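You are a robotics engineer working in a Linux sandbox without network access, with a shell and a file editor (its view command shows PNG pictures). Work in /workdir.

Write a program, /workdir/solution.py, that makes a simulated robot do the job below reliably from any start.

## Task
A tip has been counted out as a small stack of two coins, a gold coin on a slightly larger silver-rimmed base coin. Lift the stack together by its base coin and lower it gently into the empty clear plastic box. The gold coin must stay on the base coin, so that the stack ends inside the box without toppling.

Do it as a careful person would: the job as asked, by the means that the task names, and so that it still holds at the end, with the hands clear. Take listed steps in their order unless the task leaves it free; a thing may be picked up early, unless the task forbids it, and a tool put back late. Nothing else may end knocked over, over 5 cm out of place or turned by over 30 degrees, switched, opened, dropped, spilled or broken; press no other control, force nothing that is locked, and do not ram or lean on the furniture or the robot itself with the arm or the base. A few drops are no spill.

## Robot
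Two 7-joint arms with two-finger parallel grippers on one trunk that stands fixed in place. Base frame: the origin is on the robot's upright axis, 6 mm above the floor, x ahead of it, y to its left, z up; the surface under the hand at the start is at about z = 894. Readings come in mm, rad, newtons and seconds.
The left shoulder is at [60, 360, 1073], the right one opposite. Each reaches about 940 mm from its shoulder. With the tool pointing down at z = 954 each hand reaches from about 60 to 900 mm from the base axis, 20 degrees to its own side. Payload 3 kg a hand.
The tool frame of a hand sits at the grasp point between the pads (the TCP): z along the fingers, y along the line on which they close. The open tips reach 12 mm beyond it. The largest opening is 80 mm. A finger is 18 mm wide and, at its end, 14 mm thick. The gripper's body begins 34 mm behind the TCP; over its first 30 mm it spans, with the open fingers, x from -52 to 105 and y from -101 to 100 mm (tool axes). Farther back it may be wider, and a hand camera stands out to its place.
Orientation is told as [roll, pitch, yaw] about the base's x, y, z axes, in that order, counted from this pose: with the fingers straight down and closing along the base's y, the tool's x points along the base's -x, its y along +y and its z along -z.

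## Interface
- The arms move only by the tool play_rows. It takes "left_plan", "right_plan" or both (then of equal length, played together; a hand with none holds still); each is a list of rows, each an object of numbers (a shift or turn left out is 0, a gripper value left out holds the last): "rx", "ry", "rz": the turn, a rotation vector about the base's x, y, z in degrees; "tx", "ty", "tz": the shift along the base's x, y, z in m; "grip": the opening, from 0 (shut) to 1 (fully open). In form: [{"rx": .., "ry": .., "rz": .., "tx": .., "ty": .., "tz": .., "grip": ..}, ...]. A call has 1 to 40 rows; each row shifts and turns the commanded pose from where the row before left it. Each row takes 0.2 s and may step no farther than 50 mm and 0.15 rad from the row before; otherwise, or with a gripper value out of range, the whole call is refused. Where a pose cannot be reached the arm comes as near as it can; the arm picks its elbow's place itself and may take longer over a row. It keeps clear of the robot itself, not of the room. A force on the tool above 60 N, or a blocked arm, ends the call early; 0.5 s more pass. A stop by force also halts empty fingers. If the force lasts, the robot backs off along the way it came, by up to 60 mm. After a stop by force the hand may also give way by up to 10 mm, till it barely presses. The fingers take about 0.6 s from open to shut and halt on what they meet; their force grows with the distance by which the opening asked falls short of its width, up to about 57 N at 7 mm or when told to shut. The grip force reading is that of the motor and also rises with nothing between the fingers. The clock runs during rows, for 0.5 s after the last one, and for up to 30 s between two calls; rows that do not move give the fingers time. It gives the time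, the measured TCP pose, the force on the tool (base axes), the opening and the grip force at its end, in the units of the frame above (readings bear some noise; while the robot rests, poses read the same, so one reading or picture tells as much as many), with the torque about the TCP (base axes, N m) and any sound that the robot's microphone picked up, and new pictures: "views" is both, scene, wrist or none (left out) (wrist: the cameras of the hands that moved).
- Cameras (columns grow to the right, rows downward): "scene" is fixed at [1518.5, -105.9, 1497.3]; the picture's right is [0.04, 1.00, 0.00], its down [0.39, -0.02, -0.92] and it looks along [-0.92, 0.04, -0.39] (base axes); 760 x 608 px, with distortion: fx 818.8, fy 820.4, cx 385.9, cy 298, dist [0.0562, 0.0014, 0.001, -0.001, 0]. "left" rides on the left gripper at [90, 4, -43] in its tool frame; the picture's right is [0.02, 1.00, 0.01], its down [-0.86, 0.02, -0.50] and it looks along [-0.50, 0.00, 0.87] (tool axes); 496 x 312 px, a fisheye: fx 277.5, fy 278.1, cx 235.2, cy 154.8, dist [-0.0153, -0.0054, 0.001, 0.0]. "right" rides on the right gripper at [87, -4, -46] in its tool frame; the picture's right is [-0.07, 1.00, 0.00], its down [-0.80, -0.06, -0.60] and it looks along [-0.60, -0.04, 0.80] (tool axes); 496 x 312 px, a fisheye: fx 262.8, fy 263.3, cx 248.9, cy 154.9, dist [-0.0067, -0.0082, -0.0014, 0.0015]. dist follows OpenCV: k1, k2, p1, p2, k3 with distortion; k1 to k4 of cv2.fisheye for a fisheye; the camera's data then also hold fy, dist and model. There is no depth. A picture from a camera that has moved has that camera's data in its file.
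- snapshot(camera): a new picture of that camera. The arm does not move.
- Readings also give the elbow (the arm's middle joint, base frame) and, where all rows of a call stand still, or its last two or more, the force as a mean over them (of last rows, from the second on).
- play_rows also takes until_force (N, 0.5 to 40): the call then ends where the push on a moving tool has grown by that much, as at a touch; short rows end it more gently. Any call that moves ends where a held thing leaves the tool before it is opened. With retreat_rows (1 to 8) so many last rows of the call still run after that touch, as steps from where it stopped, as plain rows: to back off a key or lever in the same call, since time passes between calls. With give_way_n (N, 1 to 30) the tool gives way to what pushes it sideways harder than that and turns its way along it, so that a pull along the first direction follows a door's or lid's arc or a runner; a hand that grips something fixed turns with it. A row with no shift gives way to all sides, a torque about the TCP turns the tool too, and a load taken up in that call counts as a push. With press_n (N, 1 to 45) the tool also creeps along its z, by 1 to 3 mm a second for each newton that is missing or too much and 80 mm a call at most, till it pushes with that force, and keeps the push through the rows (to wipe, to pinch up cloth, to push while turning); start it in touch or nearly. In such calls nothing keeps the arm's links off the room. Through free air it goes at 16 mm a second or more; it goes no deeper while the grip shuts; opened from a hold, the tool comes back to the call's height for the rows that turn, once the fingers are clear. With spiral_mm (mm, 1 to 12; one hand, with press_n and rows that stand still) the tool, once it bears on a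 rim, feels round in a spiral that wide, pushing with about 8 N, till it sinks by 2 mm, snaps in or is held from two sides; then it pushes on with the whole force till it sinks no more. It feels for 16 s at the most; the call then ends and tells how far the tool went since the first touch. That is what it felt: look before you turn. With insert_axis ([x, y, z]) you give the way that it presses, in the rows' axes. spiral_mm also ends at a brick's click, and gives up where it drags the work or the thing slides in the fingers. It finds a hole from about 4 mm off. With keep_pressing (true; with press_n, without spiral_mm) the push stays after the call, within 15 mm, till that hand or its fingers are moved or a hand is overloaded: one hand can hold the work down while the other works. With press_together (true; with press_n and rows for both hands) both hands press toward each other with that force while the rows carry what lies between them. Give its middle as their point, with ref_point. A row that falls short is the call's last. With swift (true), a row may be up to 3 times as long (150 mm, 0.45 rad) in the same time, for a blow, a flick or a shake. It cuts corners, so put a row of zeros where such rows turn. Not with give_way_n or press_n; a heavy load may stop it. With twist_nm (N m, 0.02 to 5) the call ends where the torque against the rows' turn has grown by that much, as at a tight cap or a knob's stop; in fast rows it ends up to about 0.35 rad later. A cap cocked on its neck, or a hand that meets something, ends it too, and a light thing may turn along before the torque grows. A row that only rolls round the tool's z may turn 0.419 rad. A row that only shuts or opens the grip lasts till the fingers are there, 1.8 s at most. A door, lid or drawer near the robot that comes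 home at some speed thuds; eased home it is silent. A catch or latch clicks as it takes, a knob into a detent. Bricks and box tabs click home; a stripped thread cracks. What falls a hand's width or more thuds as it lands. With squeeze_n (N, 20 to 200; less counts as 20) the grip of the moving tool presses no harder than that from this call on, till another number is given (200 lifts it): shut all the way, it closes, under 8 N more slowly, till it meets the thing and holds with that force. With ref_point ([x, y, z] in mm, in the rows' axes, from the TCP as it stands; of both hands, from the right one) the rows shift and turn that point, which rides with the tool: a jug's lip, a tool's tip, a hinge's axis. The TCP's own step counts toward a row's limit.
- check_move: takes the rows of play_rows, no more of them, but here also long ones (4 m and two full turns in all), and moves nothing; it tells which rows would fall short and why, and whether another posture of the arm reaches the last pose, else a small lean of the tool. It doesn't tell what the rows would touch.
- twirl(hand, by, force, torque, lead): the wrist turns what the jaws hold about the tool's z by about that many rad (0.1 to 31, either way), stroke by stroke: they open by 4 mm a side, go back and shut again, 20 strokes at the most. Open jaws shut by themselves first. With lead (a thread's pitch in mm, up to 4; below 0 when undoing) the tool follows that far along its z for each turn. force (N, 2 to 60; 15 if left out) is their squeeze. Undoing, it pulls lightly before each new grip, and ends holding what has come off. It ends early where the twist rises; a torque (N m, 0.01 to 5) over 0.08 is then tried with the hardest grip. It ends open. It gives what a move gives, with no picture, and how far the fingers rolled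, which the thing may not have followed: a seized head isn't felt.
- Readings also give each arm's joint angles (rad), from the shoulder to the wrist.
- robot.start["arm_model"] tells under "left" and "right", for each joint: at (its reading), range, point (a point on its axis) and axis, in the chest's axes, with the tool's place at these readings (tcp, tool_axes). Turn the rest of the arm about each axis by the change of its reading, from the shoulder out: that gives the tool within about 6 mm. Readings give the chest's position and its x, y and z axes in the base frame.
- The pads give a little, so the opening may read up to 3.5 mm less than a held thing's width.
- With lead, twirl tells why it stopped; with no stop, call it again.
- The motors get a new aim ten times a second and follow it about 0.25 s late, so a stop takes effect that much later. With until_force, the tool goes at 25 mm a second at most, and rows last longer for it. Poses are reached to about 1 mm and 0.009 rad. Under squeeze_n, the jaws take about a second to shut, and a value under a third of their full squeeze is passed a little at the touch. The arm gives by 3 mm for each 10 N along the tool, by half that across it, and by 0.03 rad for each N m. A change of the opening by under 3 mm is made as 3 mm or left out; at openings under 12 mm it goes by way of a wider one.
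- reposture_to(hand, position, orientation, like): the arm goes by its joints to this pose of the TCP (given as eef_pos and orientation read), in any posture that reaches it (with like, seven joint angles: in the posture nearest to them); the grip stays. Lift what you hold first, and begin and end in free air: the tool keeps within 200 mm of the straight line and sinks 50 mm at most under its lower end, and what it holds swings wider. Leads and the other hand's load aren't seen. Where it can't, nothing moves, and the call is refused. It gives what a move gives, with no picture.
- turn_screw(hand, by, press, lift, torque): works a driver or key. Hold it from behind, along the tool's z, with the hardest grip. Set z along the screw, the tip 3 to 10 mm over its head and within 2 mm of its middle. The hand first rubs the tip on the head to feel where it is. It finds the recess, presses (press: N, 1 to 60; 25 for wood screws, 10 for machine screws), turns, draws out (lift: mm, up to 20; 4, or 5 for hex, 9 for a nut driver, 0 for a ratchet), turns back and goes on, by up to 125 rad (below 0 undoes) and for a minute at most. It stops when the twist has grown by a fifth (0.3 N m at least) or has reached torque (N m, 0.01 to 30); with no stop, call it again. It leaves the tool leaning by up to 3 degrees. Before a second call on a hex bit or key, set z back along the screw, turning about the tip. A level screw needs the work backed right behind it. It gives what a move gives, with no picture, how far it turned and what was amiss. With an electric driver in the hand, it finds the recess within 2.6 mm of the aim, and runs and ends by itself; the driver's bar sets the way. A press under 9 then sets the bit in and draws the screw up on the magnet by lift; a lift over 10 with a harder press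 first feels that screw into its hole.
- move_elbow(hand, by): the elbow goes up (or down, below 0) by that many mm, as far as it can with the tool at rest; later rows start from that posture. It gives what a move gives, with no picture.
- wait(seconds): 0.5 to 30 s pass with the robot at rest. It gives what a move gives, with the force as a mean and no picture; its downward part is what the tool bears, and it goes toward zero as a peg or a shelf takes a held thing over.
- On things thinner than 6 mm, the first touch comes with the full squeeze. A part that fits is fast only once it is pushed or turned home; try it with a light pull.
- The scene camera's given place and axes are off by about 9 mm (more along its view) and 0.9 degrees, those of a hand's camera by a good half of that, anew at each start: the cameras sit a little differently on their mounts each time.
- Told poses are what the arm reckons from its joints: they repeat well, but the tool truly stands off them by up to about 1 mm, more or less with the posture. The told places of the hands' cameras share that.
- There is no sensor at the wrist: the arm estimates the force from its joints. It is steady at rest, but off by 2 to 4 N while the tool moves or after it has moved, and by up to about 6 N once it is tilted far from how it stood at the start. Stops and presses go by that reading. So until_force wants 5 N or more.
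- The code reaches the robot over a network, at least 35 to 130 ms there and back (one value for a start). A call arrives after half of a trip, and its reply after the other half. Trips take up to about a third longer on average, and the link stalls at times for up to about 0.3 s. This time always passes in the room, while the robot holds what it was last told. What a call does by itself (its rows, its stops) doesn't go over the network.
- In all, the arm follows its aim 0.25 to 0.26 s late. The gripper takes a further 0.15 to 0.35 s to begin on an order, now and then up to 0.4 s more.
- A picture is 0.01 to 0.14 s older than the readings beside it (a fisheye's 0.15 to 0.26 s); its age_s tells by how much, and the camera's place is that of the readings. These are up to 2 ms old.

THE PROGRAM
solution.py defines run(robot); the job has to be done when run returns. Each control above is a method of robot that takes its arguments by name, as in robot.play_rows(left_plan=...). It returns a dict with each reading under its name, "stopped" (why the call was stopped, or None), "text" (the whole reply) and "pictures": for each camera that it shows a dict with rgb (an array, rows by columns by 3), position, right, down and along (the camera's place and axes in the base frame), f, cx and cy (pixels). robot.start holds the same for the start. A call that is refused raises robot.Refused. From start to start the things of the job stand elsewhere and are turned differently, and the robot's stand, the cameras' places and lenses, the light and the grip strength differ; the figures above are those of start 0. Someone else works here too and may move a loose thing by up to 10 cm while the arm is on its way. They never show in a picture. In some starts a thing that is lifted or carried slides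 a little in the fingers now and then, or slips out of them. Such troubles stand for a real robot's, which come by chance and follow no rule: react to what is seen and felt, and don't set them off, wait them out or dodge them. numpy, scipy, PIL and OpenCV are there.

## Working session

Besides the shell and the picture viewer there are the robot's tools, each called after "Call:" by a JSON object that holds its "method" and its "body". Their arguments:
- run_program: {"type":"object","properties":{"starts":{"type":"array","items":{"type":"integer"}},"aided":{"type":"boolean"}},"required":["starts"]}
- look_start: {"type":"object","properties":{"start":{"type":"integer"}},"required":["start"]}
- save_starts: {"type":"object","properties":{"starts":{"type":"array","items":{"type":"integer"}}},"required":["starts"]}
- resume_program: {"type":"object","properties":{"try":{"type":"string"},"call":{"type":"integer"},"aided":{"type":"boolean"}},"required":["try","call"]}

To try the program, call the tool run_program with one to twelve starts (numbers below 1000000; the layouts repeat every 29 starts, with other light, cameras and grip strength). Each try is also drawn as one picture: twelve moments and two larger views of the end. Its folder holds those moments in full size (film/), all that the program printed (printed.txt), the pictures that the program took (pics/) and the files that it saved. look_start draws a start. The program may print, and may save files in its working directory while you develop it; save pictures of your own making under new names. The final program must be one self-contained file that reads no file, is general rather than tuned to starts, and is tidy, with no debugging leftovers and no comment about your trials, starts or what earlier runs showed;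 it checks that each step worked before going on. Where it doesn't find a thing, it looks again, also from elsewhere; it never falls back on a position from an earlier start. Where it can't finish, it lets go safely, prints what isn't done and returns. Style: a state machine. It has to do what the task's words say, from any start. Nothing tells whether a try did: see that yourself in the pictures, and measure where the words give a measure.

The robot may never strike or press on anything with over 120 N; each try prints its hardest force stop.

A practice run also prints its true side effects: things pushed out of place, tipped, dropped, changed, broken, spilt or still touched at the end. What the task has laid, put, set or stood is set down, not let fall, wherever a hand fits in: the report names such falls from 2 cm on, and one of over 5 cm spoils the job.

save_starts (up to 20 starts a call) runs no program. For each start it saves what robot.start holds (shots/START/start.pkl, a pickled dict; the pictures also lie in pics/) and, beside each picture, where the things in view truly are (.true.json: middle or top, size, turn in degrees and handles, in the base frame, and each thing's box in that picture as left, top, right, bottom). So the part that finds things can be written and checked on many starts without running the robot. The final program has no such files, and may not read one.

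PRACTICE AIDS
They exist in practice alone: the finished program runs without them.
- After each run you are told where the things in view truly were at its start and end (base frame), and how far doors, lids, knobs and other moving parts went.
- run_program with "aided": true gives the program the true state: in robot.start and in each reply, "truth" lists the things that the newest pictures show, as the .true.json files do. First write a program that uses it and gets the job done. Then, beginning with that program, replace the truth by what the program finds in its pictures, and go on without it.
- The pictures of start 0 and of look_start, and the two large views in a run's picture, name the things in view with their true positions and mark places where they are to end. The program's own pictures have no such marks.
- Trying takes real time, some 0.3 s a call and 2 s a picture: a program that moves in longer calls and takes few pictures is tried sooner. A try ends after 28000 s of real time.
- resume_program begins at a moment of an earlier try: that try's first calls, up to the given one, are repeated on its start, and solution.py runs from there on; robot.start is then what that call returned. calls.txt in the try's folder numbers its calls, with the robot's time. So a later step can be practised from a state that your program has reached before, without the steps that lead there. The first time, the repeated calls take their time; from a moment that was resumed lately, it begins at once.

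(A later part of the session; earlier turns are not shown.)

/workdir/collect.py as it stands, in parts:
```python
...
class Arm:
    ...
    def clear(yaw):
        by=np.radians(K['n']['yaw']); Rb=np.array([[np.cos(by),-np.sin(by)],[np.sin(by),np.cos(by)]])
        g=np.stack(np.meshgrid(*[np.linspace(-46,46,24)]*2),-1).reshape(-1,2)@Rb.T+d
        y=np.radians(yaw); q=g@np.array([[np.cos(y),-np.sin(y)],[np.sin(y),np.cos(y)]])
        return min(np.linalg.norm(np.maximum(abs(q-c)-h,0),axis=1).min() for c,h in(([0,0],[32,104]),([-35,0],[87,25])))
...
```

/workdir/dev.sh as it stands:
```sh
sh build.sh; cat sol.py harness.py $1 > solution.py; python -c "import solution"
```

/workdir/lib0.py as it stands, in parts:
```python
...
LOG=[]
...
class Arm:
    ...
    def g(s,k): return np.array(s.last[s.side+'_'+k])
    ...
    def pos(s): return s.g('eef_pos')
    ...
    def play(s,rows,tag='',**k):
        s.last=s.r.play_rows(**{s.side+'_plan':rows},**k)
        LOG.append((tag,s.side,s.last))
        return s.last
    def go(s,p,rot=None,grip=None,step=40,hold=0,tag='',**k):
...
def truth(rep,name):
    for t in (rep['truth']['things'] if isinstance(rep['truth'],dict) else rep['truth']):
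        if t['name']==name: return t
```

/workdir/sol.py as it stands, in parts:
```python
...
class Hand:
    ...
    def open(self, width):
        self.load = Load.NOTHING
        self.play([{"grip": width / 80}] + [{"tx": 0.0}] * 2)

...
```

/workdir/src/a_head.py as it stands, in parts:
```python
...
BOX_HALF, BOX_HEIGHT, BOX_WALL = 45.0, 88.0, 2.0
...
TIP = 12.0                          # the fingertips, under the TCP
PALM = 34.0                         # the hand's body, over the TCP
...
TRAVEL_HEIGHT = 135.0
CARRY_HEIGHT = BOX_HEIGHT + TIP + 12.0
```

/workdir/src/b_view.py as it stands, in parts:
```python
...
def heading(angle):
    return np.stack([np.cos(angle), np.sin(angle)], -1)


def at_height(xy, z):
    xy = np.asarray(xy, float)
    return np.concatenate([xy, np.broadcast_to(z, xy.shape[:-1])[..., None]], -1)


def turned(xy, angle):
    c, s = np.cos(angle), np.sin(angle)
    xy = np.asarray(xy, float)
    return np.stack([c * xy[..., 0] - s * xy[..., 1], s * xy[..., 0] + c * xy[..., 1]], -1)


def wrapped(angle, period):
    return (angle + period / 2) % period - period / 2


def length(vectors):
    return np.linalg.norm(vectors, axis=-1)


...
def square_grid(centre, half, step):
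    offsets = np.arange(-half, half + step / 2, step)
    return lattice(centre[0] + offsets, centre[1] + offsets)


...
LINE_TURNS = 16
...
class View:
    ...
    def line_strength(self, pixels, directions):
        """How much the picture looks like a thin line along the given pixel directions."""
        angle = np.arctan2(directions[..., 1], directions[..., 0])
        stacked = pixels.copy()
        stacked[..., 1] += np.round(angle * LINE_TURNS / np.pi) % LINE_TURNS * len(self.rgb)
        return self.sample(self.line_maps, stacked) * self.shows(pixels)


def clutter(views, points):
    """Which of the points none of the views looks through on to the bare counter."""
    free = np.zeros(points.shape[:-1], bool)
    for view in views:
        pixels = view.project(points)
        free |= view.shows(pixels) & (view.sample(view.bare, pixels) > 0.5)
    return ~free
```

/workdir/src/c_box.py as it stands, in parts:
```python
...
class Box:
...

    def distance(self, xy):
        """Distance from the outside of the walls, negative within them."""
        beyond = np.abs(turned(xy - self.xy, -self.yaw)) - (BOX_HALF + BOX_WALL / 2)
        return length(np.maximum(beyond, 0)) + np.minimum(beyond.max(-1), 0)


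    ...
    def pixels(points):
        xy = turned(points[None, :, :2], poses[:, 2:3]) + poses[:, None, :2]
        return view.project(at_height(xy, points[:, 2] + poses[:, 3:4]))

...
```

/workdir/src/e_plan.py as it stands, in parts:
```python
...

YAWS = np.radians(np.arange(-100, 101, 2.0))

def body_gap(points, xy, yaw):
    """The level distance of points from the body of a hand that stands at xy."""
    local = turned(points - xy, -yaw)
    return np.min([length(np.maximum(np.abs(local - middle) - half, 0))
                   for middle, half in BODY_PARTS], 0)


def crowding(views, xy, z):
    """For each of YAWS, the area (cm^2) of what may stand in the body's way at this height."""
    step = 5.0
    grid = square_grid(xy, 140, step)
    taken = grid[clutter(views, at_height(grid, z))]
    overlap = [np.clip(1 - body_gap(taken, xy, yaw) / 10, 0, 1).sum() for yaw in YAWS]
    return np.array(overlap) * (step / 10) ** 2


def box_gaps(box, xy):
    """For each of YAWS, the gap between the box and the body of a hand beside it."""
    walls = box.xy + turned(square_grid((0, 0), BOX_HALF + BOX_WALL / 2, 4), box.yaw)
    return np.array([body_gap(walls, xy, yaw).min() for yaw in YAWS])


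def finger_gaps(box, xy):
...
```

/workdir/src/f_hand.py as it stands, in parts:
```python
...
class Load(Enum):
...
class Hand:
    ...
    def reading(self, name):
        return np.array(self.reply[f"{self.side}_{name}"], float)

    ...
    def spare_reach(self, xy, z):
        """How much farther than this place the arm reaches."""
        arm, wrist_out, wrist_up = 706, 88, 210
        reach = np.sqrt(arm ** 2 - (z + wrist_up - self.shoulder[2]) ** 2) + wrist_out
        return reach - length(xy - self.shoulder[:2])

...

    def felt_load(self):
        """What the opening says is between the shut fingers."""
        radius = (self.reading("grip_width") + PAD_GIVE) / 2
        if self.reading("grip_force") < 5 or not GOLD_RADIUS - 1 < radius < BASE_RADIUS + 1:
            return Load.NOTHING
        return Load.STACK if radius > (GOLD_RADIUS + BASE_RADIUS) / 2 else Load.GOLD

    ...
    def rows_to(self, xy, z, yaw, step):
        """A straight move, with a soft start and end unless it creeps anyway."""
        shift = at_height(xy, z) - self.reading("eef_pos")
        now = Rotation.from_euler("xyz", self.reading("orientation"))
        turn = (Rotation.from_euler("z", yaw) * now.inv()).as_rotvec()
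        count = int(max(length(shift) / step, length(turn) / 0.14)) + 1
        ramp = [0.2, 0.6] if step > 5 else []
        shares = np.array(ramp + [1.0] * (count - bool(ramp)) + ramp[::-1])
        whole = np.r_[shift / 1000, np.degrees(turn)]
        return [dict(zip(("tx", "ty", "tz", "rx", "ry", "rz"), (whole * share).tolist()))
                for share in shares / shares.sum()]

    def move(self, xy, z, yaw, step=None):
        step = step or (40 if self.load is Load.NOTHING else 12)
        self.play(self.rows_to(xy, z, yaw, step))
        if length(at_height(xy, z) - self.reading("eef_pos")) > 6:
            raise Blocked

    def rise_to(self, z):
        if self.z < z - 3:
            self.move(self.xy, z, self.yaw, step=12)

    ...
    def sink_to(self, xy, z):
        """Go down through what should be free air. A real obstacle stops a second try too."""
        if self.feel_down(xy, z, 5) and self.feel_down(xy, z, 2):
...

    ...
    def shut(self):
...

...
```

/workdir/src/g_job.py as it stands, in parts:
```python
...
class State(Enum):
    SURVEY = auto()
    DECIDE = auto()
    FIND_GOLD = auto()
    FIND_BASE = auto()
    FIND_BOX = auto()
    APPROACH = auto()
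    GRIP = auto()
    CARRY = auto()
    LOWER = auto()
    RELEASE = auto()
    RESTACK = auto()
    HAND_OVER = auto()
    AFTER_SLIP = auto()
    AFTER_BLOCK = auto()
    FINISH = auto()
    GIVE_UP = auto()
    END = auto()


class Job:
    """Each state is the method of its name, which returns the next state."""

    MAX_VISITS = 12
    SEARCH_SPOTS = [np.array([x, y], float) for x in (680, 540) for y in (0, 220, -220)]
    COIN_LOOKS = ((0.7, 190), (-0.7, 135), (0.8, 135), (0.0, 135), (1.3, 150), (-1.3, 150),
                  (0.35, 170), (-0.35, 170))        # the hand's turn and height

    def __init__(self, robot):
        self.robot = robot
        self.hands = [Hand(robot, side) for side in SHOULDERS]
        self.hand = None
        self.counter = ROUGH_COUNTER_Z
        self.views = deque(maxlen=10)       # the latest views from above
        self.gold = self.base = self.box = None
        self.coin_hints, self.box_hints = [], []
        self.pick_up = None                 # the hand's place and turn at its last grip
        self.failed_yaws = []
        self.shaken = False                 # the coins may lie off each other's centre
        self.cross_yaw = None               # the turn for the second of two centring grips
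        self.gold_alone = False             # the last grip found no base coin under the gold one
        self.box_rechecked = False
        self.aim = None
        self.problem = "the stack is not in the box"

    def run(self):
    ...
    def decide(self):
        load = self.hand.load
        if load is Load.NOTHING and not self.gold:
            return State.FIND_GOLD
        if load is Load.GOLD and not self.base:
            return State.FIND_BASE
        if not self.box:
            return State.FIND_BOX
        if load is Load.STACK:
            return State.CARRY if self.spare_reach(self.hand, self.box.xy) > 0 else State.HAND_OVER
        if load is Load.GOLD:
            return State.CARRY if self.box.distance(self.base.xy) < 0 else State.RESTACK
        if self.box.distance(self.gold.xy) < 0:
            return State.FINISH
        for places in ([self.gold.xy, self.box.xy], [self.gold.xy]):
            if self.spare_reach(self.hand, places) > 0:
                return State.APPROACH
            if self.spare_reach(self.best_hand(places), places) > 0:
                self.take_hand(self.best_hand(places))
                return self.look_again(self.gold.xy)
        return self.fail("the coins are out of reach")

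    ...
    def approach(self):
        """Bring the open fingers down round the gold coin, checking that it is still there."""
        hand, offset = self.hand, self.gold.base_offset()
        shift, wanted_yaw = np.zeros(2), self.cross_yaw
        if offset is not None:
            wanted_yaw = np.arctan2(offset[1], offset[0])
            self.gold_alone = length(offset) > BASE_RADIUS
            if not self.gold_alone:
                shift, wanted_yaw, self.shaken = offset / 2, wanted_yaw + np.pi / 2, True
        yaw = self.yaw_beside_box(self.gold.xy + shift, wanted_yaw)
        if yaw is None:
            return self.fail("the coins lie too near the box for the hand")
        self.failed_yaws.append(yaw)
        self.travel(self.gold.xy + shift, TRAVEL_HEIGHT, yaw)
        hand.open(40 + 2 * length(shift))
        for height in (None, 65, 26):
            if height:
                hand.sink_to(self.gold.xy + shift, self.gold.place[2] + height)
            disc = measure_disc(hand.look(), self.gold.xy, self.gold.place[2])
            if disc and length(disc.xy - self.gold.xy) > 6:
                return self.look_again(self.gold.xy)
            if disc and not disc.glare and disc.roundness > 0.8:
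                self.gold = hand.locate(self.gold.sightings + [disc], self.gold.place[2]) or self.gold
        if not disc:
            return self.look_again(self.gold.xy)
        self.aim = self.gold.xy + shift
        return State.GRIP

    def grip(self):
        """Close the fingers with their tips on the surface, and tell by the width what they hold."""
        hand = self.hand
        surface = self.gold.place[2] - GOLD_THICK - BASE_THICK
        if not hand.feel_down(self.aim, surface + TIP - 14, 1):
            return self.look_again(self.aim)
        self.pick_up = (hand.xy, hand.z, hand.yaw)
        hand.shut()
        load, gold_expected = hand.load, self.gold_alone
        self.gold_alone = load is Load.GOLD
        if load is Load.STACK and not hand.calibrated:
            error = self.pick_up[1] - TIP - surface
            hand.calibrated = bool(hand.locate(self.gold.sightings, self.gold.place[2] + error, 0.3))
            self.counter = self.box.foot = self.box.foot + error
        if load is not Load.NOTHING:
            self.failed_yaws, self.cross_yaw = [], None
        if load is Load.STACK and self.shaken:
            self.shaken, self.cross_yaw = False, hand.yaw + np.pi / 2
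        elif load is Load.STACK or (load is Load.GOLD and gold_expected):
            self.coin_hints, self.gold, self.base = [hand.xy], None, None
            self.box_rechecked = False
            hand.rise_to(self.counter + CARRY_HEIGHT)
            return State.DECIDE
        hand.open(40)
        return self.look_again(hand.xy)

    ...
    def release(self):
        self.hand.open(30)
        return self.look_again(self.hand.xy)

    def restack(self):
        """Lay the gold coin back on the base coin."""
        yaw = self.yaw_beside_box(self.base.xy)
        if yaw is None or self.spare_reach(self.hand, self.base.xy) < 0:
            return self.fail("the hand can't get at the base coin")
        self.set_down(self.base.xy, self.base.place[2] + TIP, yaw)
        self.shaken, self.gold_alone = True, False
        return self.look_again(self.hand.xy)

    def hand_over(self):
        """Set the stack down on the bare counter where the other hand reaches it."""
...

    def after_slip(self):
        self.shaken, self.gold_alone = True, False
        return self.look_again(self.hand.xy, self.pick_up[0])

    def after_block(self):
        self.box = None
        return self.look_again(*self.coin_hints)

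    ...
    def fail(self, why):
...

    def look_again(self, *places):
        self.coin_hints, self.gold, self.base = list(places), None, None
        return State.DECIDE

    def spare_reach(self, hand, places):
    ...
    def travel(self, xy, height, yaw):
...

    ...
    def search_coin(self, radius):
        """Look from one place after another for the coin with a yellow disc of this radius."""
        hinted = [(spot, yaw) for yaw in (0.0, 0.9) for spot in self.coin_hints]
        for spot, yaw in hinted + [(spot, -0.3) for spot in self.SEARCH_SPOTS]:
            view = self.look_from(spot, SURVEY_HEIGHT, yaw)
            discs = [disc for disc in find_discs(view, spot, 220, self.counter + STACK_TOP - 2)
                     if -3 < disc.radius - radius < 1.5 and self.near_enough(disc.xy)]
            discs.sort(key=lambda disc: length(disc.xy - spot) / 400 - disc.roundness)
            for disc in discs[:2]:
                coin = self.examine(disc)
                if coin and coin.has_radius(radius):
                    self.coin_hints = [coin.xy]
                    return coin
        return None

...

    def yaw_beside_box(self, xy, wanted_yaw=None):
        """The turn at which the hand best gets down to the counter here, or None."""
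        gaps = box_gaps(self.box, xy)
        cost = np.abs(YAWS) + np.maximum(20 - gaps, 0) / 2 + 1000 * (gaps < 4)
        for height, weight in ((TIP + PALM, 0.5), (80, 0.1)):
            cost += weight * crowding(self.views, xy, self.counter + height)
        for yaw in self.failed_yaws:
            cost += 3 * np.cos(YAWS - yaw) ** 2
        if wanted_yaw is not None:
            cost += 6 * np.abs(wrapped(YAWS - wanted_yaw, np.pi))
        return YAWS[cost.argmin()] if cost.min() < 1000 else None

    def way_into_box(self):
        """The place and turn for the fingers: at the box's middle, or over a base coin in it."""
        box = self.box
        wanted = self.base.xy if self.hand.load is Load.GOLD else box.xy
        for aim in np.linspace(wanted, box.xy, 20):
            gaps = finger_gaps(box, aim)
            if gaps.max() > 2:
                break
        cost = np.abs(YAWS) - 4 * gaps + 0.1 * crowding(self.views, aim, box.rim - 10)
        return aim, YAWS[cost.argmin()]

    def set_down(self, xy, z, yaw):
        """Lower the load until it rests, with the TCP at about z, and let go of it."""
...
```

```bash
cd /workdir && cat > lg.py <<'E'
import pickle,sys,numpy as np
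np.set_printoptions(precision=1,suppress=True,linewidth=200)
def load(d): return pickle.load(open(d+'/log.pkl','rb'))
if __name__=='__main__':
  mode=sys.argv[1]
  for d in sys.argv[2:]:
    print(d); n=0; cur=''
    for k,a,r in load(d):
        if k=='state': cur=a
        if k=='call':
            n+=1; s='left' if 'left_plan' in a else 'right'
            if mode=='all' or cur in mode.split(','):
                print('   ',n,'t%.1f'%r['t'],s[0],len(a[s+'_plan']),np.array(r[s+'_eef_pos']),np.degrees(r[s+'_orientation']),r[s+'_grip_width'],r[s+'_grip_force'],r[s+'_wrist_force'][2],'pic'*('views' in a),(r['stopped'] or '')[:50],[v for kk,v in r.items() if 'sound' in kk] or '')
        if k=='after' and a!='decide':
            print(a,n,'t%.0f'%r['t'],*[f'{q}={r[q]}' for q in('gold','base') if r[q] is not None],'box=%s %.0fdeg %.2f'%(r['box'][0][[0,1,3]],np.degrees(r['box'][0][2]),r['box'][1]) if r['box'] and a in('find_box','carry','grip') else '','yaw %.0f w %.1f'%(np.degrees(r['yaw']),r['w']))
E
python lg.py grip,carry,lower,give_up runs/009_start1 runs/009_start5; ls runs/009_start1/pics | grep png | tr '\n' ' '
```

```text
runs/009_start1
survey 1 t0  yaw 0 w 80.0
find_gold 9 t22 gold=[650.5 127.8 907.8]  yaw 46 w 80.0
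find_box 13 t31 gold=[650.5 127.8 907.8] box=[645.9 -56.9 897.7] 114deg 0.54 yaw 23 w 80.0
approach 20 t44 gold=[650.4 127.8 906.2]  yaw 0 w 40.0
    21 t47.9 l 33 [650.6 127.4 919.4] [-0.1  0.   0.3] 40.0 0.1 0.8  stopped in row 17 (left hand): the force on the to 
    22 t50.2 l 3 [650.2 127.8 919.5] [-0.1  0.   0.3] 24.4 17.2 -0.7   
    23 t53.3 l 12 [ 650.2  128.  1015.5] [-0.1  0.   0.3] 24.4 16.3 -0.2   
grip 23 t53 box=[645.9 -56.9 903.5] 114deg 0.54 yaw 0 w 24.4
    24 t57.7 l 19 [ 644.7  -56.9 1015.2] [  0.1  -0.2 -22.1] 22.9 21.8 -0.9   
carry 24 t58 box=[645.9 -56.9 903.5] 114deg 0.54 yaw -22 w 22.9
after_slip 24 t58  yaw -22 w 22.9
find_base 31 t71 base=[646.6   8.5 904.6]  yaw -40 w 22.9
find_box 35 t79 base=[646.6   8.5 904.6] box=[646.1 -56.9 902. ] 114deg 0.48 yaw 23 w 22.9
restack 35 t79 base=[646.6   8.5 904.6]  yaw 23 w 22.9
    36 t84.1 l 19 [ 650.6  127.6 1027.2] [ 0.2 -0.1  0.7] 22.9 21.3 0.2   
    37 t88.7 l 20 [650.5 127.5 930.8] [ 0.2 -0.1  0.7] 22.9 21.1 0.4   
    38 t92.3 l 26 [651.1 126.8 920.4] [-0.2  0.2  0.7] 22.9 21.6 -1.2  stopped in row 15 (left hand): the force on the to 
    39 t93.9 l 3 [650.5 127.5 920.3] [-0.2  0.2  0.7] 35.7 0.0 -0.1   
    40 t96.9 l 12 [ 650.7  127.6 1027.2] [ 0.2 -0.2  0.7] 35.7 0.1 -0.9   
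    41 t98.7 l 6 [ 650.2  127.7 1132.2] [-0.2  0.2  0.2] 35.7 0.0 0.3   
give_up 41 t99 base=[646.6   8.5 904.6]  yaw 0 w 35.7
runs/009_start5
survey 1 t0  yaw 0 w 80.0
find_gold 9 t22 gold=[669.1 119.8 910.1]  yaw 46 w 80.0
find_box 13 t30 gold=[669.1 119.8 910.1] box=[664.  -37.9 899.1] 3deg 0.59 yaw 22 w 80.0
approach 20 t43 gold=[669.  119.8 910.4]  yaw -48 w 40.0
    21 t46.9 l 33 [669.5 119.  922.5] [  0.1   0.2 -47.7] 40.0 0.1 1.3  stopped in row 17 (left hand): the force on the to 
    22 t49.1 l 3 [669.3 118.9 922.6] [  0.1   0.2 -47.7] 24.4 16.9 0.7   
    23 t51.8 l 11 [ 668.7  119.4 1015.3] [ -0.2  -0.2 -47.7] 24.4 17.9 -3.3   
grip 23 t52 box=[664.  -37.9 903.8] 3deg 0.59 yaw -48 w 24.4
    24 t55.8 l 17 [ 664.4  -38.6 1015.2] [ -0.1   0.1 -41.8] 24.4 18.0 -0.1   
    25 t56.7 l 2 [ 664.5  -38.5 1015.2] [ -0.1   0.1 -41.9] 24.4 17.8 -0.7 pic  
carry 25 t57 box=[663.6 -39.4 903.8] 3deg 0.44 yaw -42 w 24.4
    26 t58.0 l 3 [ 664.   -39.1 1004.3] [ -0.1   0.1 -41.9] 24.4 18.0 -0.3   
    27 t60.2 l 8 [662.7 -39.2 965. ] [  0.2  -0.2 -41.9] 24.4 17.7 -0.4   
    28 t63.2 l 18 [663.1 -39.7 957.8] [  0.1  -0.3 -41.9] 24.4 18.1 0.3  stopped in row 12 (left hand): the force on the to 
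lower 28 t63  yaw -42 w 24.4
release 29 t65  yaw -42 w 30.4
find_gold 36 t78 gold=[662.8 -39.  912.2]  yaw -40 w 30.4
find_box 40 t85 gold=[662.8 -39.  912.2] box=[664.  -38.1 904.7] 3deg 0.61 yaw 23 w 30.4
finish 41 t87 gold=[662.8 -39.  912.2]  yaw 0 w 30.4
000_left.png 000_right.png 000_scene.png 004_left.png 007_left.png 009_left.png 012_left.png 015_left.png 017_left.png 021_left.png 024_left.png 026_left.png 036_left.png 039_left.png 041_left.png 044_left.png 047_left.png 
```

```bash
cd /workdir && python - <<'E'
import pickle
d=pickle.load(open('shots/0/start.pkl','rb')); print(d['arm_model']['right']['range'][6],d['arm_model']['right']['axis'][6])
p='src/e_plan.py'; s=open(p).read()
s=s.replace("np.arange(-100, 101, 2.0)","np.arange(-170, 171, 2.0)")
s=s.replace('''def box_gaps(box, xy):
    """For each of YAWS, the gap between the box and the body of a hand beside it."""
    walls = box.xy + turned(square_grid((0, 0), BOX_HALF + BOX_WALL / 2, 4), box.yaw)
    return np.array([body_gap(walls, xy, yaw).min() for yaw in YAWS])
''','''def box_gaps(box, xy):
    """For each of YAWS, the gap between the box and the body of a hand beside it."""
    floor = box.floor()
    walls = np.vstack([floor[0], floor[-1], floor[:, 0], floor[:, -1]])
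    return body_gap(walls, xy, YAWS[:, None]).min(1)
''')
s=s.replace('''    overlap = [np.clip(1 - body_gap(taken, xy, yaw) / 10, 0, 1).sum() for yaw in YAWS]
    return np.array(overlap) * (step / 10) ** 2''','''    overlap = np.maximum(1 - body_gap(taken, xy, YAWS[:, None]) / 10, 0)
    return overlap.sum(1) * (step / 10) ** 2''')
open(p,'w').write(s)

p='src/c_box.py'; s=open(p).read()
s=s.replace('''    def distance(self, xy):''','''    def shifted(self, shift):
        return Box(self.xy + shift, self.yaw, self.foot)

    def floor(self):
        """A grid of points over the ground that the box stands on."""
        return self.xy + turned(square_grid((0, 0), BOX_HALF + BOX_WALL / 2, 4), self.yaw)

    def distance(self, xy):''')
open(p,'w').write(s)

p='src/f_hand.py'; s=open(p).read()
s=s.replace('''    def felt_load(self):''','''    def can_turn(self, xy, yaw):
        """Whether the last joint has the range for this turn at this place."""
        low, high = self.robot.start["arm_model"][self.side]["range"][-1]
        joint = yaw - bearing(xy - self.shoulder[:2])
        return (low + 0.2 < joint) & (joint < high - 0.2)

    def felt_load(self):''')
a=s.index('        now = Rotation.from_euler("xyz"'); b=s.index('    def move(self')
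s=s[:a]+'''        turn = yaw - self.yaw
        count = int(max(length(shift) / step, abs(turn) / 0.14)) + 1
        ramp = [0.2, 0.6] if step > 5 else []
        shares = np.array(ramp + [1.0] * (count - bool(ramp)) + ramp[::-1])
        whole = np.r_[shift / 1000, np.degrees(turn)]
        rows = [dict(zip(("tx", "ty", "tz", "rz"), (whole * share).tolist()))
                for share in shares / shares.sum()]
        lean = np.degrees(turned(self.reading("orientation")[:2], self.yaw))
        rows[0]["rx"], rows[0]["ry"] = (-lean).tolist()
        return rows

'''+s[b:]
s=s.replace('''        if length(at_height(xy, z) - self.reading("eef_pos")) > 6:''','''        if length(at_height(xy, z) - self.reading("eef_pos")) > 6 or abs(yaw - self.yaw) > 0.06:''')
open(p,'w').write(s)

p='src/b_view.py'; s=open(p).read()
s=s.replace('''def at_height(xy, z):''','''def bearing(xy):
    return np.arctan2(xy[..., 1], xy[..., 0])


def at_height(xy, z):''').replace('''        angle = np.arctan2(directions[..., 1], directions[..., 0])
        stacked = pixels.copy()
        stacked[..., 1] += np.round(angle * LINE_TURNS / np.pi) % LINE_TURNS * len(self.rgb)''','''        turn = np.round(bearing(directions) * LINE_TURNS / np.pi) % LINE_TURNS
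        stacked = pixels.copy()
        stacked[..., 1] += turn * len(self.rgb)''')
open(p,'w').write(s)

p='src/g_job.py'; s=open(p).read()
s=s.replace("np.arctan2(offset[1], offset[0])","bearing(offset)")
s=s.replace("    HAND_OVER = auto()\n","    HAND_OVER = auto()\n    MAKE_ROOM = auto()\n    RETURN_BOX = auto()\n")
s=s.replace("(1.3, 150), (-1.3, 150),","(-1.4, 150), (-2.1, 150),")
s=s.replace('''        self.box_rechecked = False
        self.aim''','''        self.box_rechecked = False
        self.box_slid = np.zeros(2)         # how far the hand has moved the box
        self.aim''')
s=s.replace('''        if self.box.distance(self.gold.xy) < 0:
            return State.FINISH''','''        if self.box.distance(self.gold.xy) < 0:
            return State.RETURN_BOX if length(self.box_slid) > 30 else State.FINISH''')
s=s.replace('''            return self.fail("the coins lie too near the box for the hand")''','''            return State.MAKE_ROOM''')
s=s.replace('''        yaw = self.yaw_beside_box(self.base.xy)
        if yaw is None or self.spare_reach(self.hand, self.base.xy) < 0:
            return self.fail("the hand can't get at the base coin")
''','''        if self.spare_reach(self.hand, self.base.xy) < 0:
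            return self.fail("the base coin is out of reach")
        yaw = self.yaw_beside_box(self.base.xy)
        if yaw is None:
            return State.MAKE_ROOM
''')
s=s.replace('''    def after_slip(self):''','''    def make_room(self):
        """Slide the box away from a coin that has fallen too near it for the hand."""
        box, xy = self.box, (self.gold or self.base).xy
        if self.hand.load is not Load.NOTHING:
            self.set_down(*self.pick_up)
            self.coin_hints = [self.pick_up[0], xy]
        turn_costs = self.turn_costs(xy)

        def cost(shift):
            halfway, moved = box.shifted(shift / 2), box.shifted(shift)
            gaps = box_gaps(moved, xy)
            if (halfway.distance(xy) < box.distance(xy) or moved.distance(xy) < halfway.distance(xy)
                    or self.spare_reach(self.hand, moved.xy) < 0):
                return np.inf
            ground = clutter(self.views, at_height(moved.floor(), box.foot)).mean()
            return np.min(turn_costs[gaps > 12], initial=np.inf) + length(shift) / 30 + 60 * ground

        shift = min((distance * way for distance in (25, 45, 65, 85, 110)
                     for way in heading(np.arange(24) * np.pi / 12)), key=cost)
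        if cost(shift) == np.inf:
            return self.fail("a coin lies too near the box for the hand")
        return self.slide_box(shift) and self.look_again(*self.coin_hints)

    def return_box(self):
        self.slide_box(-self.box_slid)
        return self.look_again(*self.box_hints)

    def after_slip(self):''')
s=s.replace("        return self.slide_box(shift) and self.look_again(*self.coin_hints)","        self.slide_box(shift)\n        return self.look_again(*self.coin_hints)")
a=s.index('    def yaw_beside_box'); b=s.index('    def way_into_box')
s=s[:a]+'''    def turn_costs(self, xy):
        """For each of YAWS, how ill it suits a hand that goes down to the counter here."""
        costs = np.abs(YAWS) + sum(weight * crowding(self.views, xy, self.counter + height)
                                   for height, weight in ((TIP + PALM, 0.5), (80, 0.1)))
        return np.where(self.hand.can_turn(xy, YAWS), costs, np.inf)

    def yaw_beside_box(self, xy, wanted_yaw=None):
        """The turn at which the hand best gets down to the counter here, or None."""
        gaps = box_gaps(self.box, xy)
        costs = self.turn_costs(xy) + np.where(gaps > 5, np.maximum(20 - gaps, 0) / 2, np.inf)
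        for yaw in self.failed_yaws:
            costs += 3 * np.cos(YAWS - yaw) ** 2
        if wanted_yaw is not None:
            costs += 6 * np.abs(wrapped(YAWS - wanted_yaw, np.pi))
        return YAWS[costs.argmin()] if costs.min() < np.inf else None

'''+s[b:]
s=s.replace('''        cost = np.abs(YAWS) - 4 * gaps + 0.1 * crowding(self.views, aim, box.rim - 10)
        return aim, YAWS[cost.argmin()]
''','''        costs = np.abs(YAWS) - 4 * gaps + 0.1 * crowding(self.views, aim, box.rim - 10)
        return aim, YAWS[np.where(self.hand.can_turn(aim, YAWS), costs, np.inf).argmin()]

    def slide_box(self, shift):
        """Take the box by the nearest of its whole walls, and slide it over the counter."""
        hand, box = self.hand, self.box
        walls = box.xy + BOX_HALF * heading(box.yaw + np.arange(1, 4) * np.pi / 2)
        wall = max(walls, key=lambda xy: self.spare_reach(hand, xy))
        self.travel(wall, TRAVEL_HEIGHT, wrapped(bearing(wall - box.xy) + np.pi / 2 + 0.6, np.pi) - 0.6)
        hand.open(24)
        hand.sink_to(wall, box.rim - 8)
        hand.shut()
        hand.move(hand.xy + shift, hand.z, hand.yaw, step=6)
        self.box, self.box_hints, self.box_slid = None, [box.xy + shift], self.box_slid + shift
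        hand.open(24)
''')
s=s.replace('''                    self.coin_hints = [coin.xy]
                    return coin''','''                    self.hint_at(coin.xy)
                    return coin''')
s=s.replace('''    def look_again(self, *places):
        self.coin_hints, self.gold, self.base = list(places), None, None
        return State.DECIDE
''','''    def hint_at(self, xy):
        """Make this the first place to look for a coin."""
        self.coin_hints = [xy] + [old for old in self.coin_hints if length(old - xy) > 80][:1]

    def look_again(self, xy=None):
        if xy is not None:
            self.hint_at(xy)
        self.gold = self.base = None
        return State.DECIDE
''')
s=s.replace("self.look_again(*self.coin_hints)","self.look_again()").replace("self.look_again(*self.box_hints)","self.look_again(self.box_hints[0])").replace("self.look_again(self.hand.xy, self.pick_up[0])","self.look_again(self.hand.xy)").replace("self.coin_hints = [self.pick_up[0], xy]","self.hint_at(self.hand.xy)")
s=s.replace('''            self.coin_hints, self.gold, self.base = [hand.xy], None, None
            self.box_rechecked = False
            hand.rise_to(self.counter + CARRY_HEIGHT)
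            return State.DECIDE
''','''            self.box_rechecked = False
            hand.rise_to(self.counter + CARRY_HEIGHT)
            return self.look_again()
''')
s=s.replace('''        self.shaken, self.gold_alone = True, False
        return self.look_again(self.hand.xy)

    def after_block''','''        self.shaken, self.gold_alone = True, self.hand.load is Load.GOLD
        return self.look_again(self.hand.xy)

    def after_block''')
open(p,'w').write(s)
E
sh dev.sh
```

```text
[-3.64774, 2.07694] [-0.0005, 0.0005, -1.0]
```

Call:
{"method": "run_program", "body": {"starts": [1,2]}}

```text
start 1: the program ran to its end; ended at 286 s after 123 calls; force stops 0; side effects: none; picture: runs/010_start1/film.png
truly, at the start (base frame, mm): two euro coin middle [650.0, 129.0, 908.0], turned -83.0 degrees; note box middle [645.0, -56.0, 945.0], turned 114.0 degrees; plus key middle [798.0, -170.0, 920.0], slid to -0.0 (shut 0.0, open 2.0); equals key middle [799.0, -142.0, 920.0], slid to -0.0 (shut 0.0, open 2.0); minus key middle [824.0, -170.0, 920.0], slid to -0.0 (shut 0.0, open 2.0); fifty cent coin middle [650.0, 129.0, 910.0], turned -83.0 degrees; comma key middle [799.0, -114.0, 920.0], slid to -0.0 (shut 0.0, open 2.0); three key middle [825.0, -142.0, 920.0], slid to -0.0 (shut 0.0, open 2.0); receipt pad middle [650.0, 129.0, 904.0], turned -83.0 degrees
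truly, at the end (base frame, mm): two euro coin middle [648.0, -154.0, 905.0], turned -97.0 degrees; note box middle [648.0, -155.0, 945.0], turned 113.0 degrees; fifty cent coin middle [648.0, -154.0, 907.0], turned -99.0 degrees; equals key middle [799.0, -142.0, 920.0], slid to -0.0 (shut 0.0, open 2.0); plus key middle [798.0, -170.0, 920.0], slid to -0.0 (shut 0.0, open 2.0); comma key middle [799.0, -114.0, 920.0], slid to -0.0 (shut 0.0, open 2.0); zero key middle [799.0, -86.0, 920.0], slid to -0.0 (shut 0.0, open 2.0); three key middle [825.0, -142.0, 920.0], slid to -0.0 (shut 0.0, open 2.0); player card middle [784.0, 0.0, 949.0], turned -83.0 degrees; minus key middle [824.0, -170.0, 920.0], slid to -0.0 (shut 0.0, open 2.0); two key middle [825.0, -114.0, 920.0], slid to -0.0 (shut 0.0, open 2.0); one key middle [825.0, -86.0, 920.0], slid to -0.0 (shut 0.0, open 2.0); six key middle [851.0, -142.0, 920.0], slid to -0.0 (shut 0.0, open 2.0); times key middle [850.0, -170.0, 920.0], slid to -0.0 (shut 0.0, open 2.0); five key middle [851.0, -114.0, 920.0], slid to -0.0 (shut 0.0, open 2.0); player card middle [820.0, 4.0, 949.0], turned -83.0 degrees
truly, parts that move: plus key slides from 0 (shut) to 2 (open) mm: -0 at the start, -0 to -0 on the way, -0 at the end; equals key slides from 0 (shut) to 2 (open) mm: -0 at the start, -0 to -0 on the way, -0 at the end; minus key slides from 0 (shut) to 2 (open) mm: -0 at the start, -0 to -0 on the way, -0 at the end; comma key slides from 0 (shut) to 2 (open) mm: -0 at the start, -0 to -0 on the way, -0 at the end; three key slides from 0 (shut) to 2 (open) mm: -0 at the start, -0 to -0 on the way, -0 at the end; ok key slides from 0 (shut) to 2 (open) mm: -0 at the start, -0 to -0 on the way, -0 at the end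; pay out key slides from 0 (shut) to 2 (open) mm: -0 at the start, -0 to -0 on the way, -0 at the end; plus ten key slides from 0 (shut) to 2 (open) mm: -0 at the start, -0 to -0 on the way, -0 at the end
Done: the stack is in the box.
SgbAGCb[hand_over]gbgbA[after_block]gbA[after_block]gbAGCLRgbF

start 2: the program ran to its end; ended at 521 s after 241 calls; force stops 0; side effects: tub coin was pushed out of place; tub coin was dropped, not set down; picture: runs/010_start2/film.png
truly, at the start (base frame, mm): two euro coin middle [678.0, 116.0, 915.0], turned -83.0 degrees; note box middle [589.0, -98.0, 951.0], turned 57.0 degrees; plus key middle [850.0, -197.0, 927.0], slid to -0.0 (shut 0.0, open 2.0); equals key middle [847.0, -169.0, 927.0], slid to -0.0 (shut 0.0, open 2.0); comma key middle [844.0, -141.0, 927.0], slid to -0.0 (shut 0.0, open 2.0); zero key middle [840.0, -114.0, 927.0], slid to -0.0 (shut 0.0, open 2.0); fifty cent coin middle [678.0, 116.0, 917.0], turned -83.0 degrees; minus key middle [876.0, -194.0, 927.0], slid to -0.0 (shut 0.0, open 2.0); three key middle [873.0, -166.0, 927.0], slid to -0.0 (shut 0.0, open 2.0); receipt pad middle [678.0, 116.0, 910.0], turned -83.0 degrees; two key middle [869.0, -138.0, 927.0], slid to -0.0 (shut 0.0, open 2.0); one key middle [866.0, -111.0, 927.0], slid to -0.0 (shut 0.0, open 2.0); times key middle [902.0, -191.0, 927.0], slid to -0.0 (shut 0.0, open 2.0); six key middle [899.0, -163.0, 927.0], slid to -0.0 (shut 0.0, open 2.0); ten euro banknote middle [890.0, -260.0, 912.0], its own corners [[833.0, -302.0, 912.0], [958.0, -283.0, 912.0], [948.0, -217.0, 912.0], [823.0, -236.0, 912.0]], 100% lying open; five key middle [895.0, -135.0, 927.0], slid to -0.0 (shut 0.0, open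 2.0)
truly, at the end (base frame, mm): two euro coin middle [661.0, 75.0, 915.0], turned -109.0 degrees; note box middle [589.0, -99.0, 951.0], turned 57.0 degrees; fifty cent coin middle [590.0, -98.0, 912.0], turned 112.0 degrees; receipt pad middle [676.0, 106.0, 910.0], turned -85.0 degrees; zero key middle [840.0, -114.0, 927.0], slid to -0.0 (shut 0.0, open 2.0); comma key middle [844.0, -141.0, 927.0], slid to -0.0 (shut 0.0, open 2.0); equals key middle [847.0, -169.0, 927.0], slid to -0.0 (shut 0.0, open 2.0); one key middle [866.0, -111.0, 927.0], slid to -0.0 (shut 0.0, open 2.0); plus key middle [850.0, -197.0, 927.0], slid to -0.0 (shut 0.0, open 2.0); two key middle [869.0, -138.0, 927.0], slid to -0.0 (shut 0.0, open 2.0); player card middle [878.0, -8.0, 955.0], turned -84.0 degrees; three key middle [873.0, -166.0, 927.0], slid to -0.0 (shut 0.0, open 2.0); minus key middle [876.0, -194.0, 927.0], slid to -0.0 (shut 0.0, open 2.0); four key middle [892.0, -107.0, 927.0], slid to -0.0 (shut 0.0, open 2.0); five key middle [895.0, -135.0, 927.0], slid to -0.0 (shut 0.0, open 2.0); six key middle [899.0, -163.0, 927.0], slid to -0.0 (shut 0.0, open 2.0)
truly, parts that move: plus key slides from 0 (shut) to 2 (open) mm: -0 at the start, -0 to -0 on the way, -0 at the end; equals key slides from 0 (shut) to 2 (open) mm: -0 at the start, -0 to -0 on the way, -0 at the end; comma key slides from 0 (shut) to 2 (open) mm: -0 at the start, -0 to -0 on the way, -0 at the end; zero key slides from 0 (shut) to 2 (open) mm: -0 at the start, -0 to -0 on the way, -0 at the end; minus key slides from 0 (shut) to 2 (open) mm: -0 at the start, -0 to -0 on the way, -0 at the end; three key slides from 0 (shut) to 2 (open) mm: -0 at the start, -0 to -0 on the way, -0 at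 the end; two key slides from 0 (shut) to 2 (open) mm: -0 at the start, -0 to -0 on the way, -0 at the end; one key slides from 0 (shut) to 2 (open) mm: -0 at the start, -0 to -0 on the way, -0 at the end
Done: the stack is in the box.
SgbAGC[after_slip]eb[after_slip]gbAGgbAGe[after_slip]gbAGgbAGe[after_slip]gbAGgbAGe[after_slip]gbAGgbAGeb[after_slip]gbF
```

```bash
cd /workdir && python lg.py approach,hand_over runs/010_start1 | sed -n 12,70p | cut -c1-170; python lg.py all runs/010_start2 | awk '($1+0>20 && $1+0<38) || ($1+0>76 && $1+0<92) || $1 ~ /after_slip|find_base|find_gold|grip/' | cut -c1-150
```

```text
approach 20 t45 gold=[650.5 127.9 906.2]  yaw 2 w 40.0
grip 23 t55 box=[646.4 -56.7 902.6] 114deg 0.51 yaw 2 w 24.4
carry 25 t60  yaw -19 w 24.4
find_box 30 t70 box=[ 647.9 -154.9  903.5] 113deg 0.60 yaw 22 w 24.4
    31 t74.4 l 15 [ 580.2   -5.2 1028.7] [  0.4   0.  -47.4] 24.4 17.2 -0.4   
    32 t79.0 l 20 [579.5  -5.8 930.7] [ -0.1   0.  -47.8] 24.4 16.9 -1.0   
    33 t83.6 l 26 [580.2  -5.4 913.6] [ -0.1   0.  -47.7] 24.4 17.1 1.4  stopped in row 20 (left hand): the force on the to 
    34 t85.2 l 3 [580.2  -5.4 913.6] [ -0.1   0.  -47.7] 36.5 0.1 1.1   
hand_over 34 t85  yaw -48 w 36.5
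find_gold 43 t104 gold=[580.4  -5.6 906.7]  yaw 45 w 36.5
find_box 47 t112 gold=[580.4  -5.6 906.7] box=[ 648.3 -155.1  902.9] 113deg 0.59 yaw 23 w 36.5
find_gold 59 t140 gold=[580.7  -4.5 904.6]  yaw 0 w 80.0
find_box 63 t148 gold=[580.7  -4.5 904.6] box=[ 647.  -154.2  903.8] 113deg 0.51 yaw 23 w 80.0
    64 t154.7 r 26 [ 592.1  -29.2 1043.6] [  -0.1    0.  -126.9] 80.0 0.0 0.6   
approach 64 t155 gold=[580.7  -4.5 904.6]  yaw -127 w 80.0
after_block 64 t155  yaw -127 w 80.0
find_gold 74 t176 gold=[580.7  -5.  905.5]  yaw 0 w 80.0
find_box 78 t184 gold=[580.7  -5.  905.5] box=[ 646.9 -154.6  903.8] 113deg 0.52 yaw 23 w 80.0
    79 t189.7 r 26 [ 591.1  -29.  1043.6] [   0.2    0.2 -127. ] 80.0 0.0 0.4   
approach 79 t190 gold=[580.7  -5.  905.5]  yaw -127 w 80.0
after_block 79 t190  yaw -127 w 80.0
find_gold 89 t211 gold=[580.7  -4.5 905.3]  yaw 0 w 80.0
find_box 93 t218 gold=[580.7  -4.5 905.3] box=[ 647.3 -154.3  903.8] 113deg 0.51 yaw 23 w 80.0
    94 t222.2 r 13 [ 581.    -4.  1038.8] [ -0.3  -0.1 -53.9] 80.0 0.0 0.6   
    95 t224.0 r 3 [ 581.    -4.  1038.9] [ -0.2  -0.1 -53.9] 40.0 0.1 0.5   
    96 t225.0 r 2 [ 581.    -4.  1038.9] [ -0.2  -0.1 -53.9] 40.0 0.0 0.5 pic  
    97 t228.4 r 14 [581.   -3.9 970. ] [  0.2   0.1 -53.9] 40.0 0.0 0.9   
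    98 t229.4 r 2 [581.1  -4.  970.1] [  0.2   0.  -53.9] 40.0 0.0 0.8 pic  
    99 t231.6 r 8 [580.4  -4.5 932.1] [ -0.2   0.  -53.9] 40.0 0.1 1.6   
    100 t232.6 r 2 [580.4  -4.5 932.3] [ -0.2   0.  -53.9] 40.0 0.0 1.5 pic  
approach 100 t233 gold=[580.7  -4.5 905.3]  yaw -54 w 40.0
grip 103 t243 box=[ 647.3 -154.3  904.4] 113deg 0.51 yaw -54 w 24.4
carry 105 t248 box=[ 647.  -153.6  904.4] 113deg 0.42 yaw -22 w 24.4
lower 108 t255  yaw -22 w 24.4
release 109 t257  yaw -22 w 30.4
find_gold 118 t275 gold=[ 648.1 -154.1  909.6]  yaw 46 w 30.4
find_box 122 t283 gold=[ 648.1 -154.1  909.6] box=[ 647.3 -154.5  904.4] 113deg 0.51 yaw 23 w 30.4
finish 123 t286 gold=[ 648.1 -154.1  909.6]  yaw -0 w 30.4
find_gold 9 t24 gold=[677.9 116.1 910.4]  yaw 46 w 80.0
    21 t49.5 l 12 [677.9 116.3 975.6] [-0.1 -0.2 -0.1] 40.0 0.2 1.0   
    22 t50.5 l 2 [678.  116.3 976. ] [-0.2 -0.2 -0.1] 40.0 0.1 0.9 pic  
    23 t52.7 l 8 [677.7 116.5 936.5] [-0.1 -0.2 -0.1] 40.0 0.0 -1.0   
    24 t53.7 l 2 [677.8 116.4 937. ] [-0.2 -0.2 -0.1] 40.0 0.0 -0.7 pic  
    25 t57.2 l 34 [678.  116.3 926. ] [ 0.2  0.  -0.1] 40.0 0.0 1.5  stopped in row 14 (left hand): the force on the to 
    26 t59.8 l 3 [678.  116.2 926. ] [ 0.2  0.  -0.1] 24.5 15.9 1.1   
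    27 t62.7 l 11 [ 677.2  116.3 1019.9] [-0.1  0.   0.2] 24.5 16.1 -0.1   
grip 27 t63 box=[590.5 -97.5 907.8] 57deg 0.54 yaw 0 w 24.5
    28 t68.2 l 24 [ 590.8  -97.6 1019.9] [   0.     0.3 -167.9] 22.9 15.6 -0.5   
after_slip 28 t68  yaw -168 w 22.9
    29 t69.8 l 5 [ 591.   -97.6 1033. ] [   0.3   -0.2 -168. ] 22.9 16.2 0.0   
    30 t75.2 l 24 [ 591.3  -97.4 1138.7] [-0.2  0.2  0. ] 22.9 16.2 -0.6   
    31 t76.2 l 2 [ 591.2  -97.4 1138.8] [-0.2  0.2 -0.1] 22.9 15.7 -0.7 pic  
    32 t80.9 l 20 [ 661.6   80.5 1097.9] [ 0.1  0.2 39.8] 22.9 16.0 0.3   
    33 t82.5 l 2 [ 661.7   80.6 1097.7] [ 0.1  0.2 40.2] 22.9 16.3 0.6 pic  
    34 t86.4 l 14 [ 662.8   80.6 1043.4] [ -0.1  -0.3 -40. ] 22.9 16.2 -0.2   
    35 t87.4 l 2 [ 662.8   80.2 1043.8] [  0.   -0.2 -40. ] 22.9 15.1 -0.4 pic  
find_base 35 t87 base=[662.1  79.2 917.3]  yaw -40 w 22.9
    36 t91.1 l 20 [ 601.8  -67.3 1096.8] [  0.    0.1 -26. ] 13.9 0.2 0.2  stopped in row 16 (left hand): the held thing left 
after_slip 36 t91  yaw -26 w 13.9
    37 t93.1 l 7 [ 601.6  -67.1 1137.4] [-0.1 -0.1  0. ] 0.0 11.0 -0.5   
find_gold 44 t105 gold=[774.  191.5 910.6]  yaw -40 w 0.0
grip 58 t138 box=[589.7 -98.  909.3] 58deg 0.59 yaw -22 w 40.0
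find_gold 65 t152 gold=[774.1 191.4 911.3]  yaw -40 w 40.0
    77 t178.3 l 34 [774.6 190.8 920.2] [  0.2  -0.1 -20.1] 40.0 0.0 0.6  stopped in row 19 (left hand): the force on the to 
    78 t181.2 l 3 [774.1 191.4 920.2] [  0.   -0.4 -20. ] 22.9 16.0 0.1   
    79 t184.2 l 12 [ 774.2  190.5 1021.3] [  0.2   0.1 -20. ] 22.9 16.3 -1.1   
grip 79 t184 box=[589.3 -98.3 909.3] 57deg 0.61 yaw -20 w 22.9
    80 t185.8 l 5 [ 774.4  191.2 1034.5] [  0.1   0.  -20. ] 22.9 15.6 0.2   
    81 t188.8 l 12 [ 762.5  193.9 1138.6] [-0.2 -0.1 -0.2] 22.9 16.0 -1.1   
    82 t189.9 l 2 [ 762.6  193.7 1139. ] [-0.2 -0.1 -0.3] 22.9 15.6 -0.9 pic  
    83 t192.4 l 17 [ 713.1  136.1 1119. ] [ 0.2 -0.1 20.3] 10.8 0.0 1.1  stopped in row 9 (left hand): the held thing left  
find_base 83 t192  yaw 20 w 10.8
after_slip 83 t192  yaw 20 w 10.8
    84 t194.2 l 6 [ 713.4  136.2 1139.6] [-0.1  0.1 -0.1] 0.0 10.2 -1.0   
    85 t195.2 l 2 [ 713.5  136.3 1139.5] [-0.1  0.1  0. ] 0.0 11.6 -0.9 pic  
    86 t197.6 l 8 [ 723.1  151.  1099. ] [ 0.   0.2 40.2] 0.0 11.2 0.2   
    87 t198.6 l 2 [ 723.1  150.9 1099.2] [ 0.   0.2 40.1] 0.0 11.0 0.1 pic  
    88 t201.8 l 13 [ 724.7  150.5 1044.3] [ -0.1  -0.2 -40.1] 0.0 11.3 1.0   
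    89 t202.8 l 2 [ 724.7  150.5 1044.3] [ -0.1  -0.2 -40. ] 0.0 11.5 1.0 pic  
find_gold 89 t203 gold=[724.5 150.9 916.6]  yaw -40 w 0.0
    90 t205.7 l 11 [ 589.7  -97.7 1109.5] [  0.1   0.1 -23.1] 0.0 11.1 -1.3   
    91 t206.7 l 2 [ 589.8  -97.4 1109.4] [  0.    0.1 -23.2] 0.0 10.7 -1.3 pic  
grip 103 t235 box=[589.5 -97.8 909.3] 57deg 0.61 yaw 0 w 39.7
find_gold 110 t248 gold=[722.6 150.8 917.2]  yaw -40 w 39.7
grip 124 t280 box=[589.5 -97.8 909.3] 57deg 0.60 yaw 0 w 22.9
find_base 130 t292  yaw 23 w 13.9
after_slip 130 t292  yaw 23 w 13.9
find_gold 136 t302 gold=[708.9 105.  917.2]  yaw -40 w 0.0
grip 150 t332 box=[589.5 -97.8 909.3] 57deg 0.59 yaw 0 w 40.0
find_gold 157 t346 gold=[708.9 105.4 916. ]  yaw -40 w 40.0
grip 171 t377 box=[589.1 -97.9 909.3] 57deg 0.59 yaw -0 w 22.9
find_base 175 t384  yaw 26 w 16.7
after_slip 175 t384  yaw 26 w 16.7
find_gold 181 t395 gold=[707.3 108.1 916.8]  yaw -40 w 0.0
grip 195 t425 box=[589.2 -97.9 909.3] 57deg 0.59 yaw 0 w 39.7
find_gold 202 t438 gold=[706.9 108.7 917.3]  yaw -40 w 39.7
grip 216 t470 box=[589.2 -98.3 909.3] 57deg 0.61 yaw -0 w 22.9
find_base 225 t487 base=[660.6  74.6 917. ]  yaw -40 w 22.9
after_slip 228 t496  yaw 19 w 10.8
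find_gold 236 t510 gold=[590.2 -97.7 914.6]  yaw 46 w 0.0
```

```bash
cd /workdir && python - <<'E'
import pickle,glob
for f in sorted(glob.glob('runs/00[678]*/drops.pkl')):
    o=pickle.load(open(f,'rb'))
    try: print(f,len(o),sum(x[1][0]<23.6 for x in o))
    except Exception as e: print(f,len(o),o[0])
E
cat lib0.py > solution.py; cat >> solution.py <<'E'
def run(robot):
    K={}
    def upd(r):
        for n in('two euro coin','fifty cent coin','note box','receipt pad'):
            t=truth(r,n) if r.get('truth') else None
            if t: K[n[0]]=t
        LOG.clear(); return r
    upd(robot.start)
    C=lambda:np.array(K['t']['centre'][:2]); G=lambda:np.array(K['f']['centre'][:2])
    T=K['n']['foot_top_z'][0]; P=C()
    a=Arm(robot,'left')
    upd(a.go([*C(),T+130],0,hold=1,views='wrist'))
    for sq in (60,20,60,20,60,20):
        for yaw in (-70,0):
            p=(C()+G())/2
            a.go([*p,T+32],yaw,grip=44,hold=1); a.go([*p,T+22],yaw)
            a.go([*p,T+10],yaw,step=1,until_force=5)
            upd(a.play([{'grip':0},{'tx':0}],squeeze_n=sq,views='wrist'))
            if yaw: a.play([{'grip':.5},{'tx':0},{'tz':.012}])
        w=a.g('grip_width'); t0=a.last['t']; o=[]
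        for i in range(7):
            upd(a.go([P[0]+(-1)**i*25*(i>0),P[1],T+75],-20*(i%2),step=6,hold=1,views='wrist'))
            o.append('%.1f'%(K['t']['centre'][2]-a.pos[2]))
            if a.g('grip_width')<w-.7: break
        print(sq,w,a.g('grip_force'),'held %.0fs'%(a.last['t']-t0),a.g('grip_width'),' '.join(o))
        if a.g('grip_width')>21:
            a.go([*C(),T+28],0,step=8); a.go([*C(),T+10],0,step=1,until_force=5)
        upd(a.play([{'grip':.5},{'tx':0},{'tz':.02},{'tz':.02},{'tx':0}],views='wrist'))
        if np.linalg.norm(G()-C())>12: break
E
```

```text
runs/006_start14/drops.pkl 108 2
runs/006_start25/drops.pkl 108 9
runs/007_start0/drops.pkl 48 1
runs/007_start12/drops.pkl 48 0
runs/007_start14/drops.pkl 48 0
runs/007_start17/drops.pkl 48 2
runs/007_start22/drops.pkl 48 1
runs/007_start25/drops.pkl 48 1
runs/008_start14/drops.pkl 48 26
runs/008_start17/drops.pkl 48 38
runs/008_start25/drops.pkl 48 1
```

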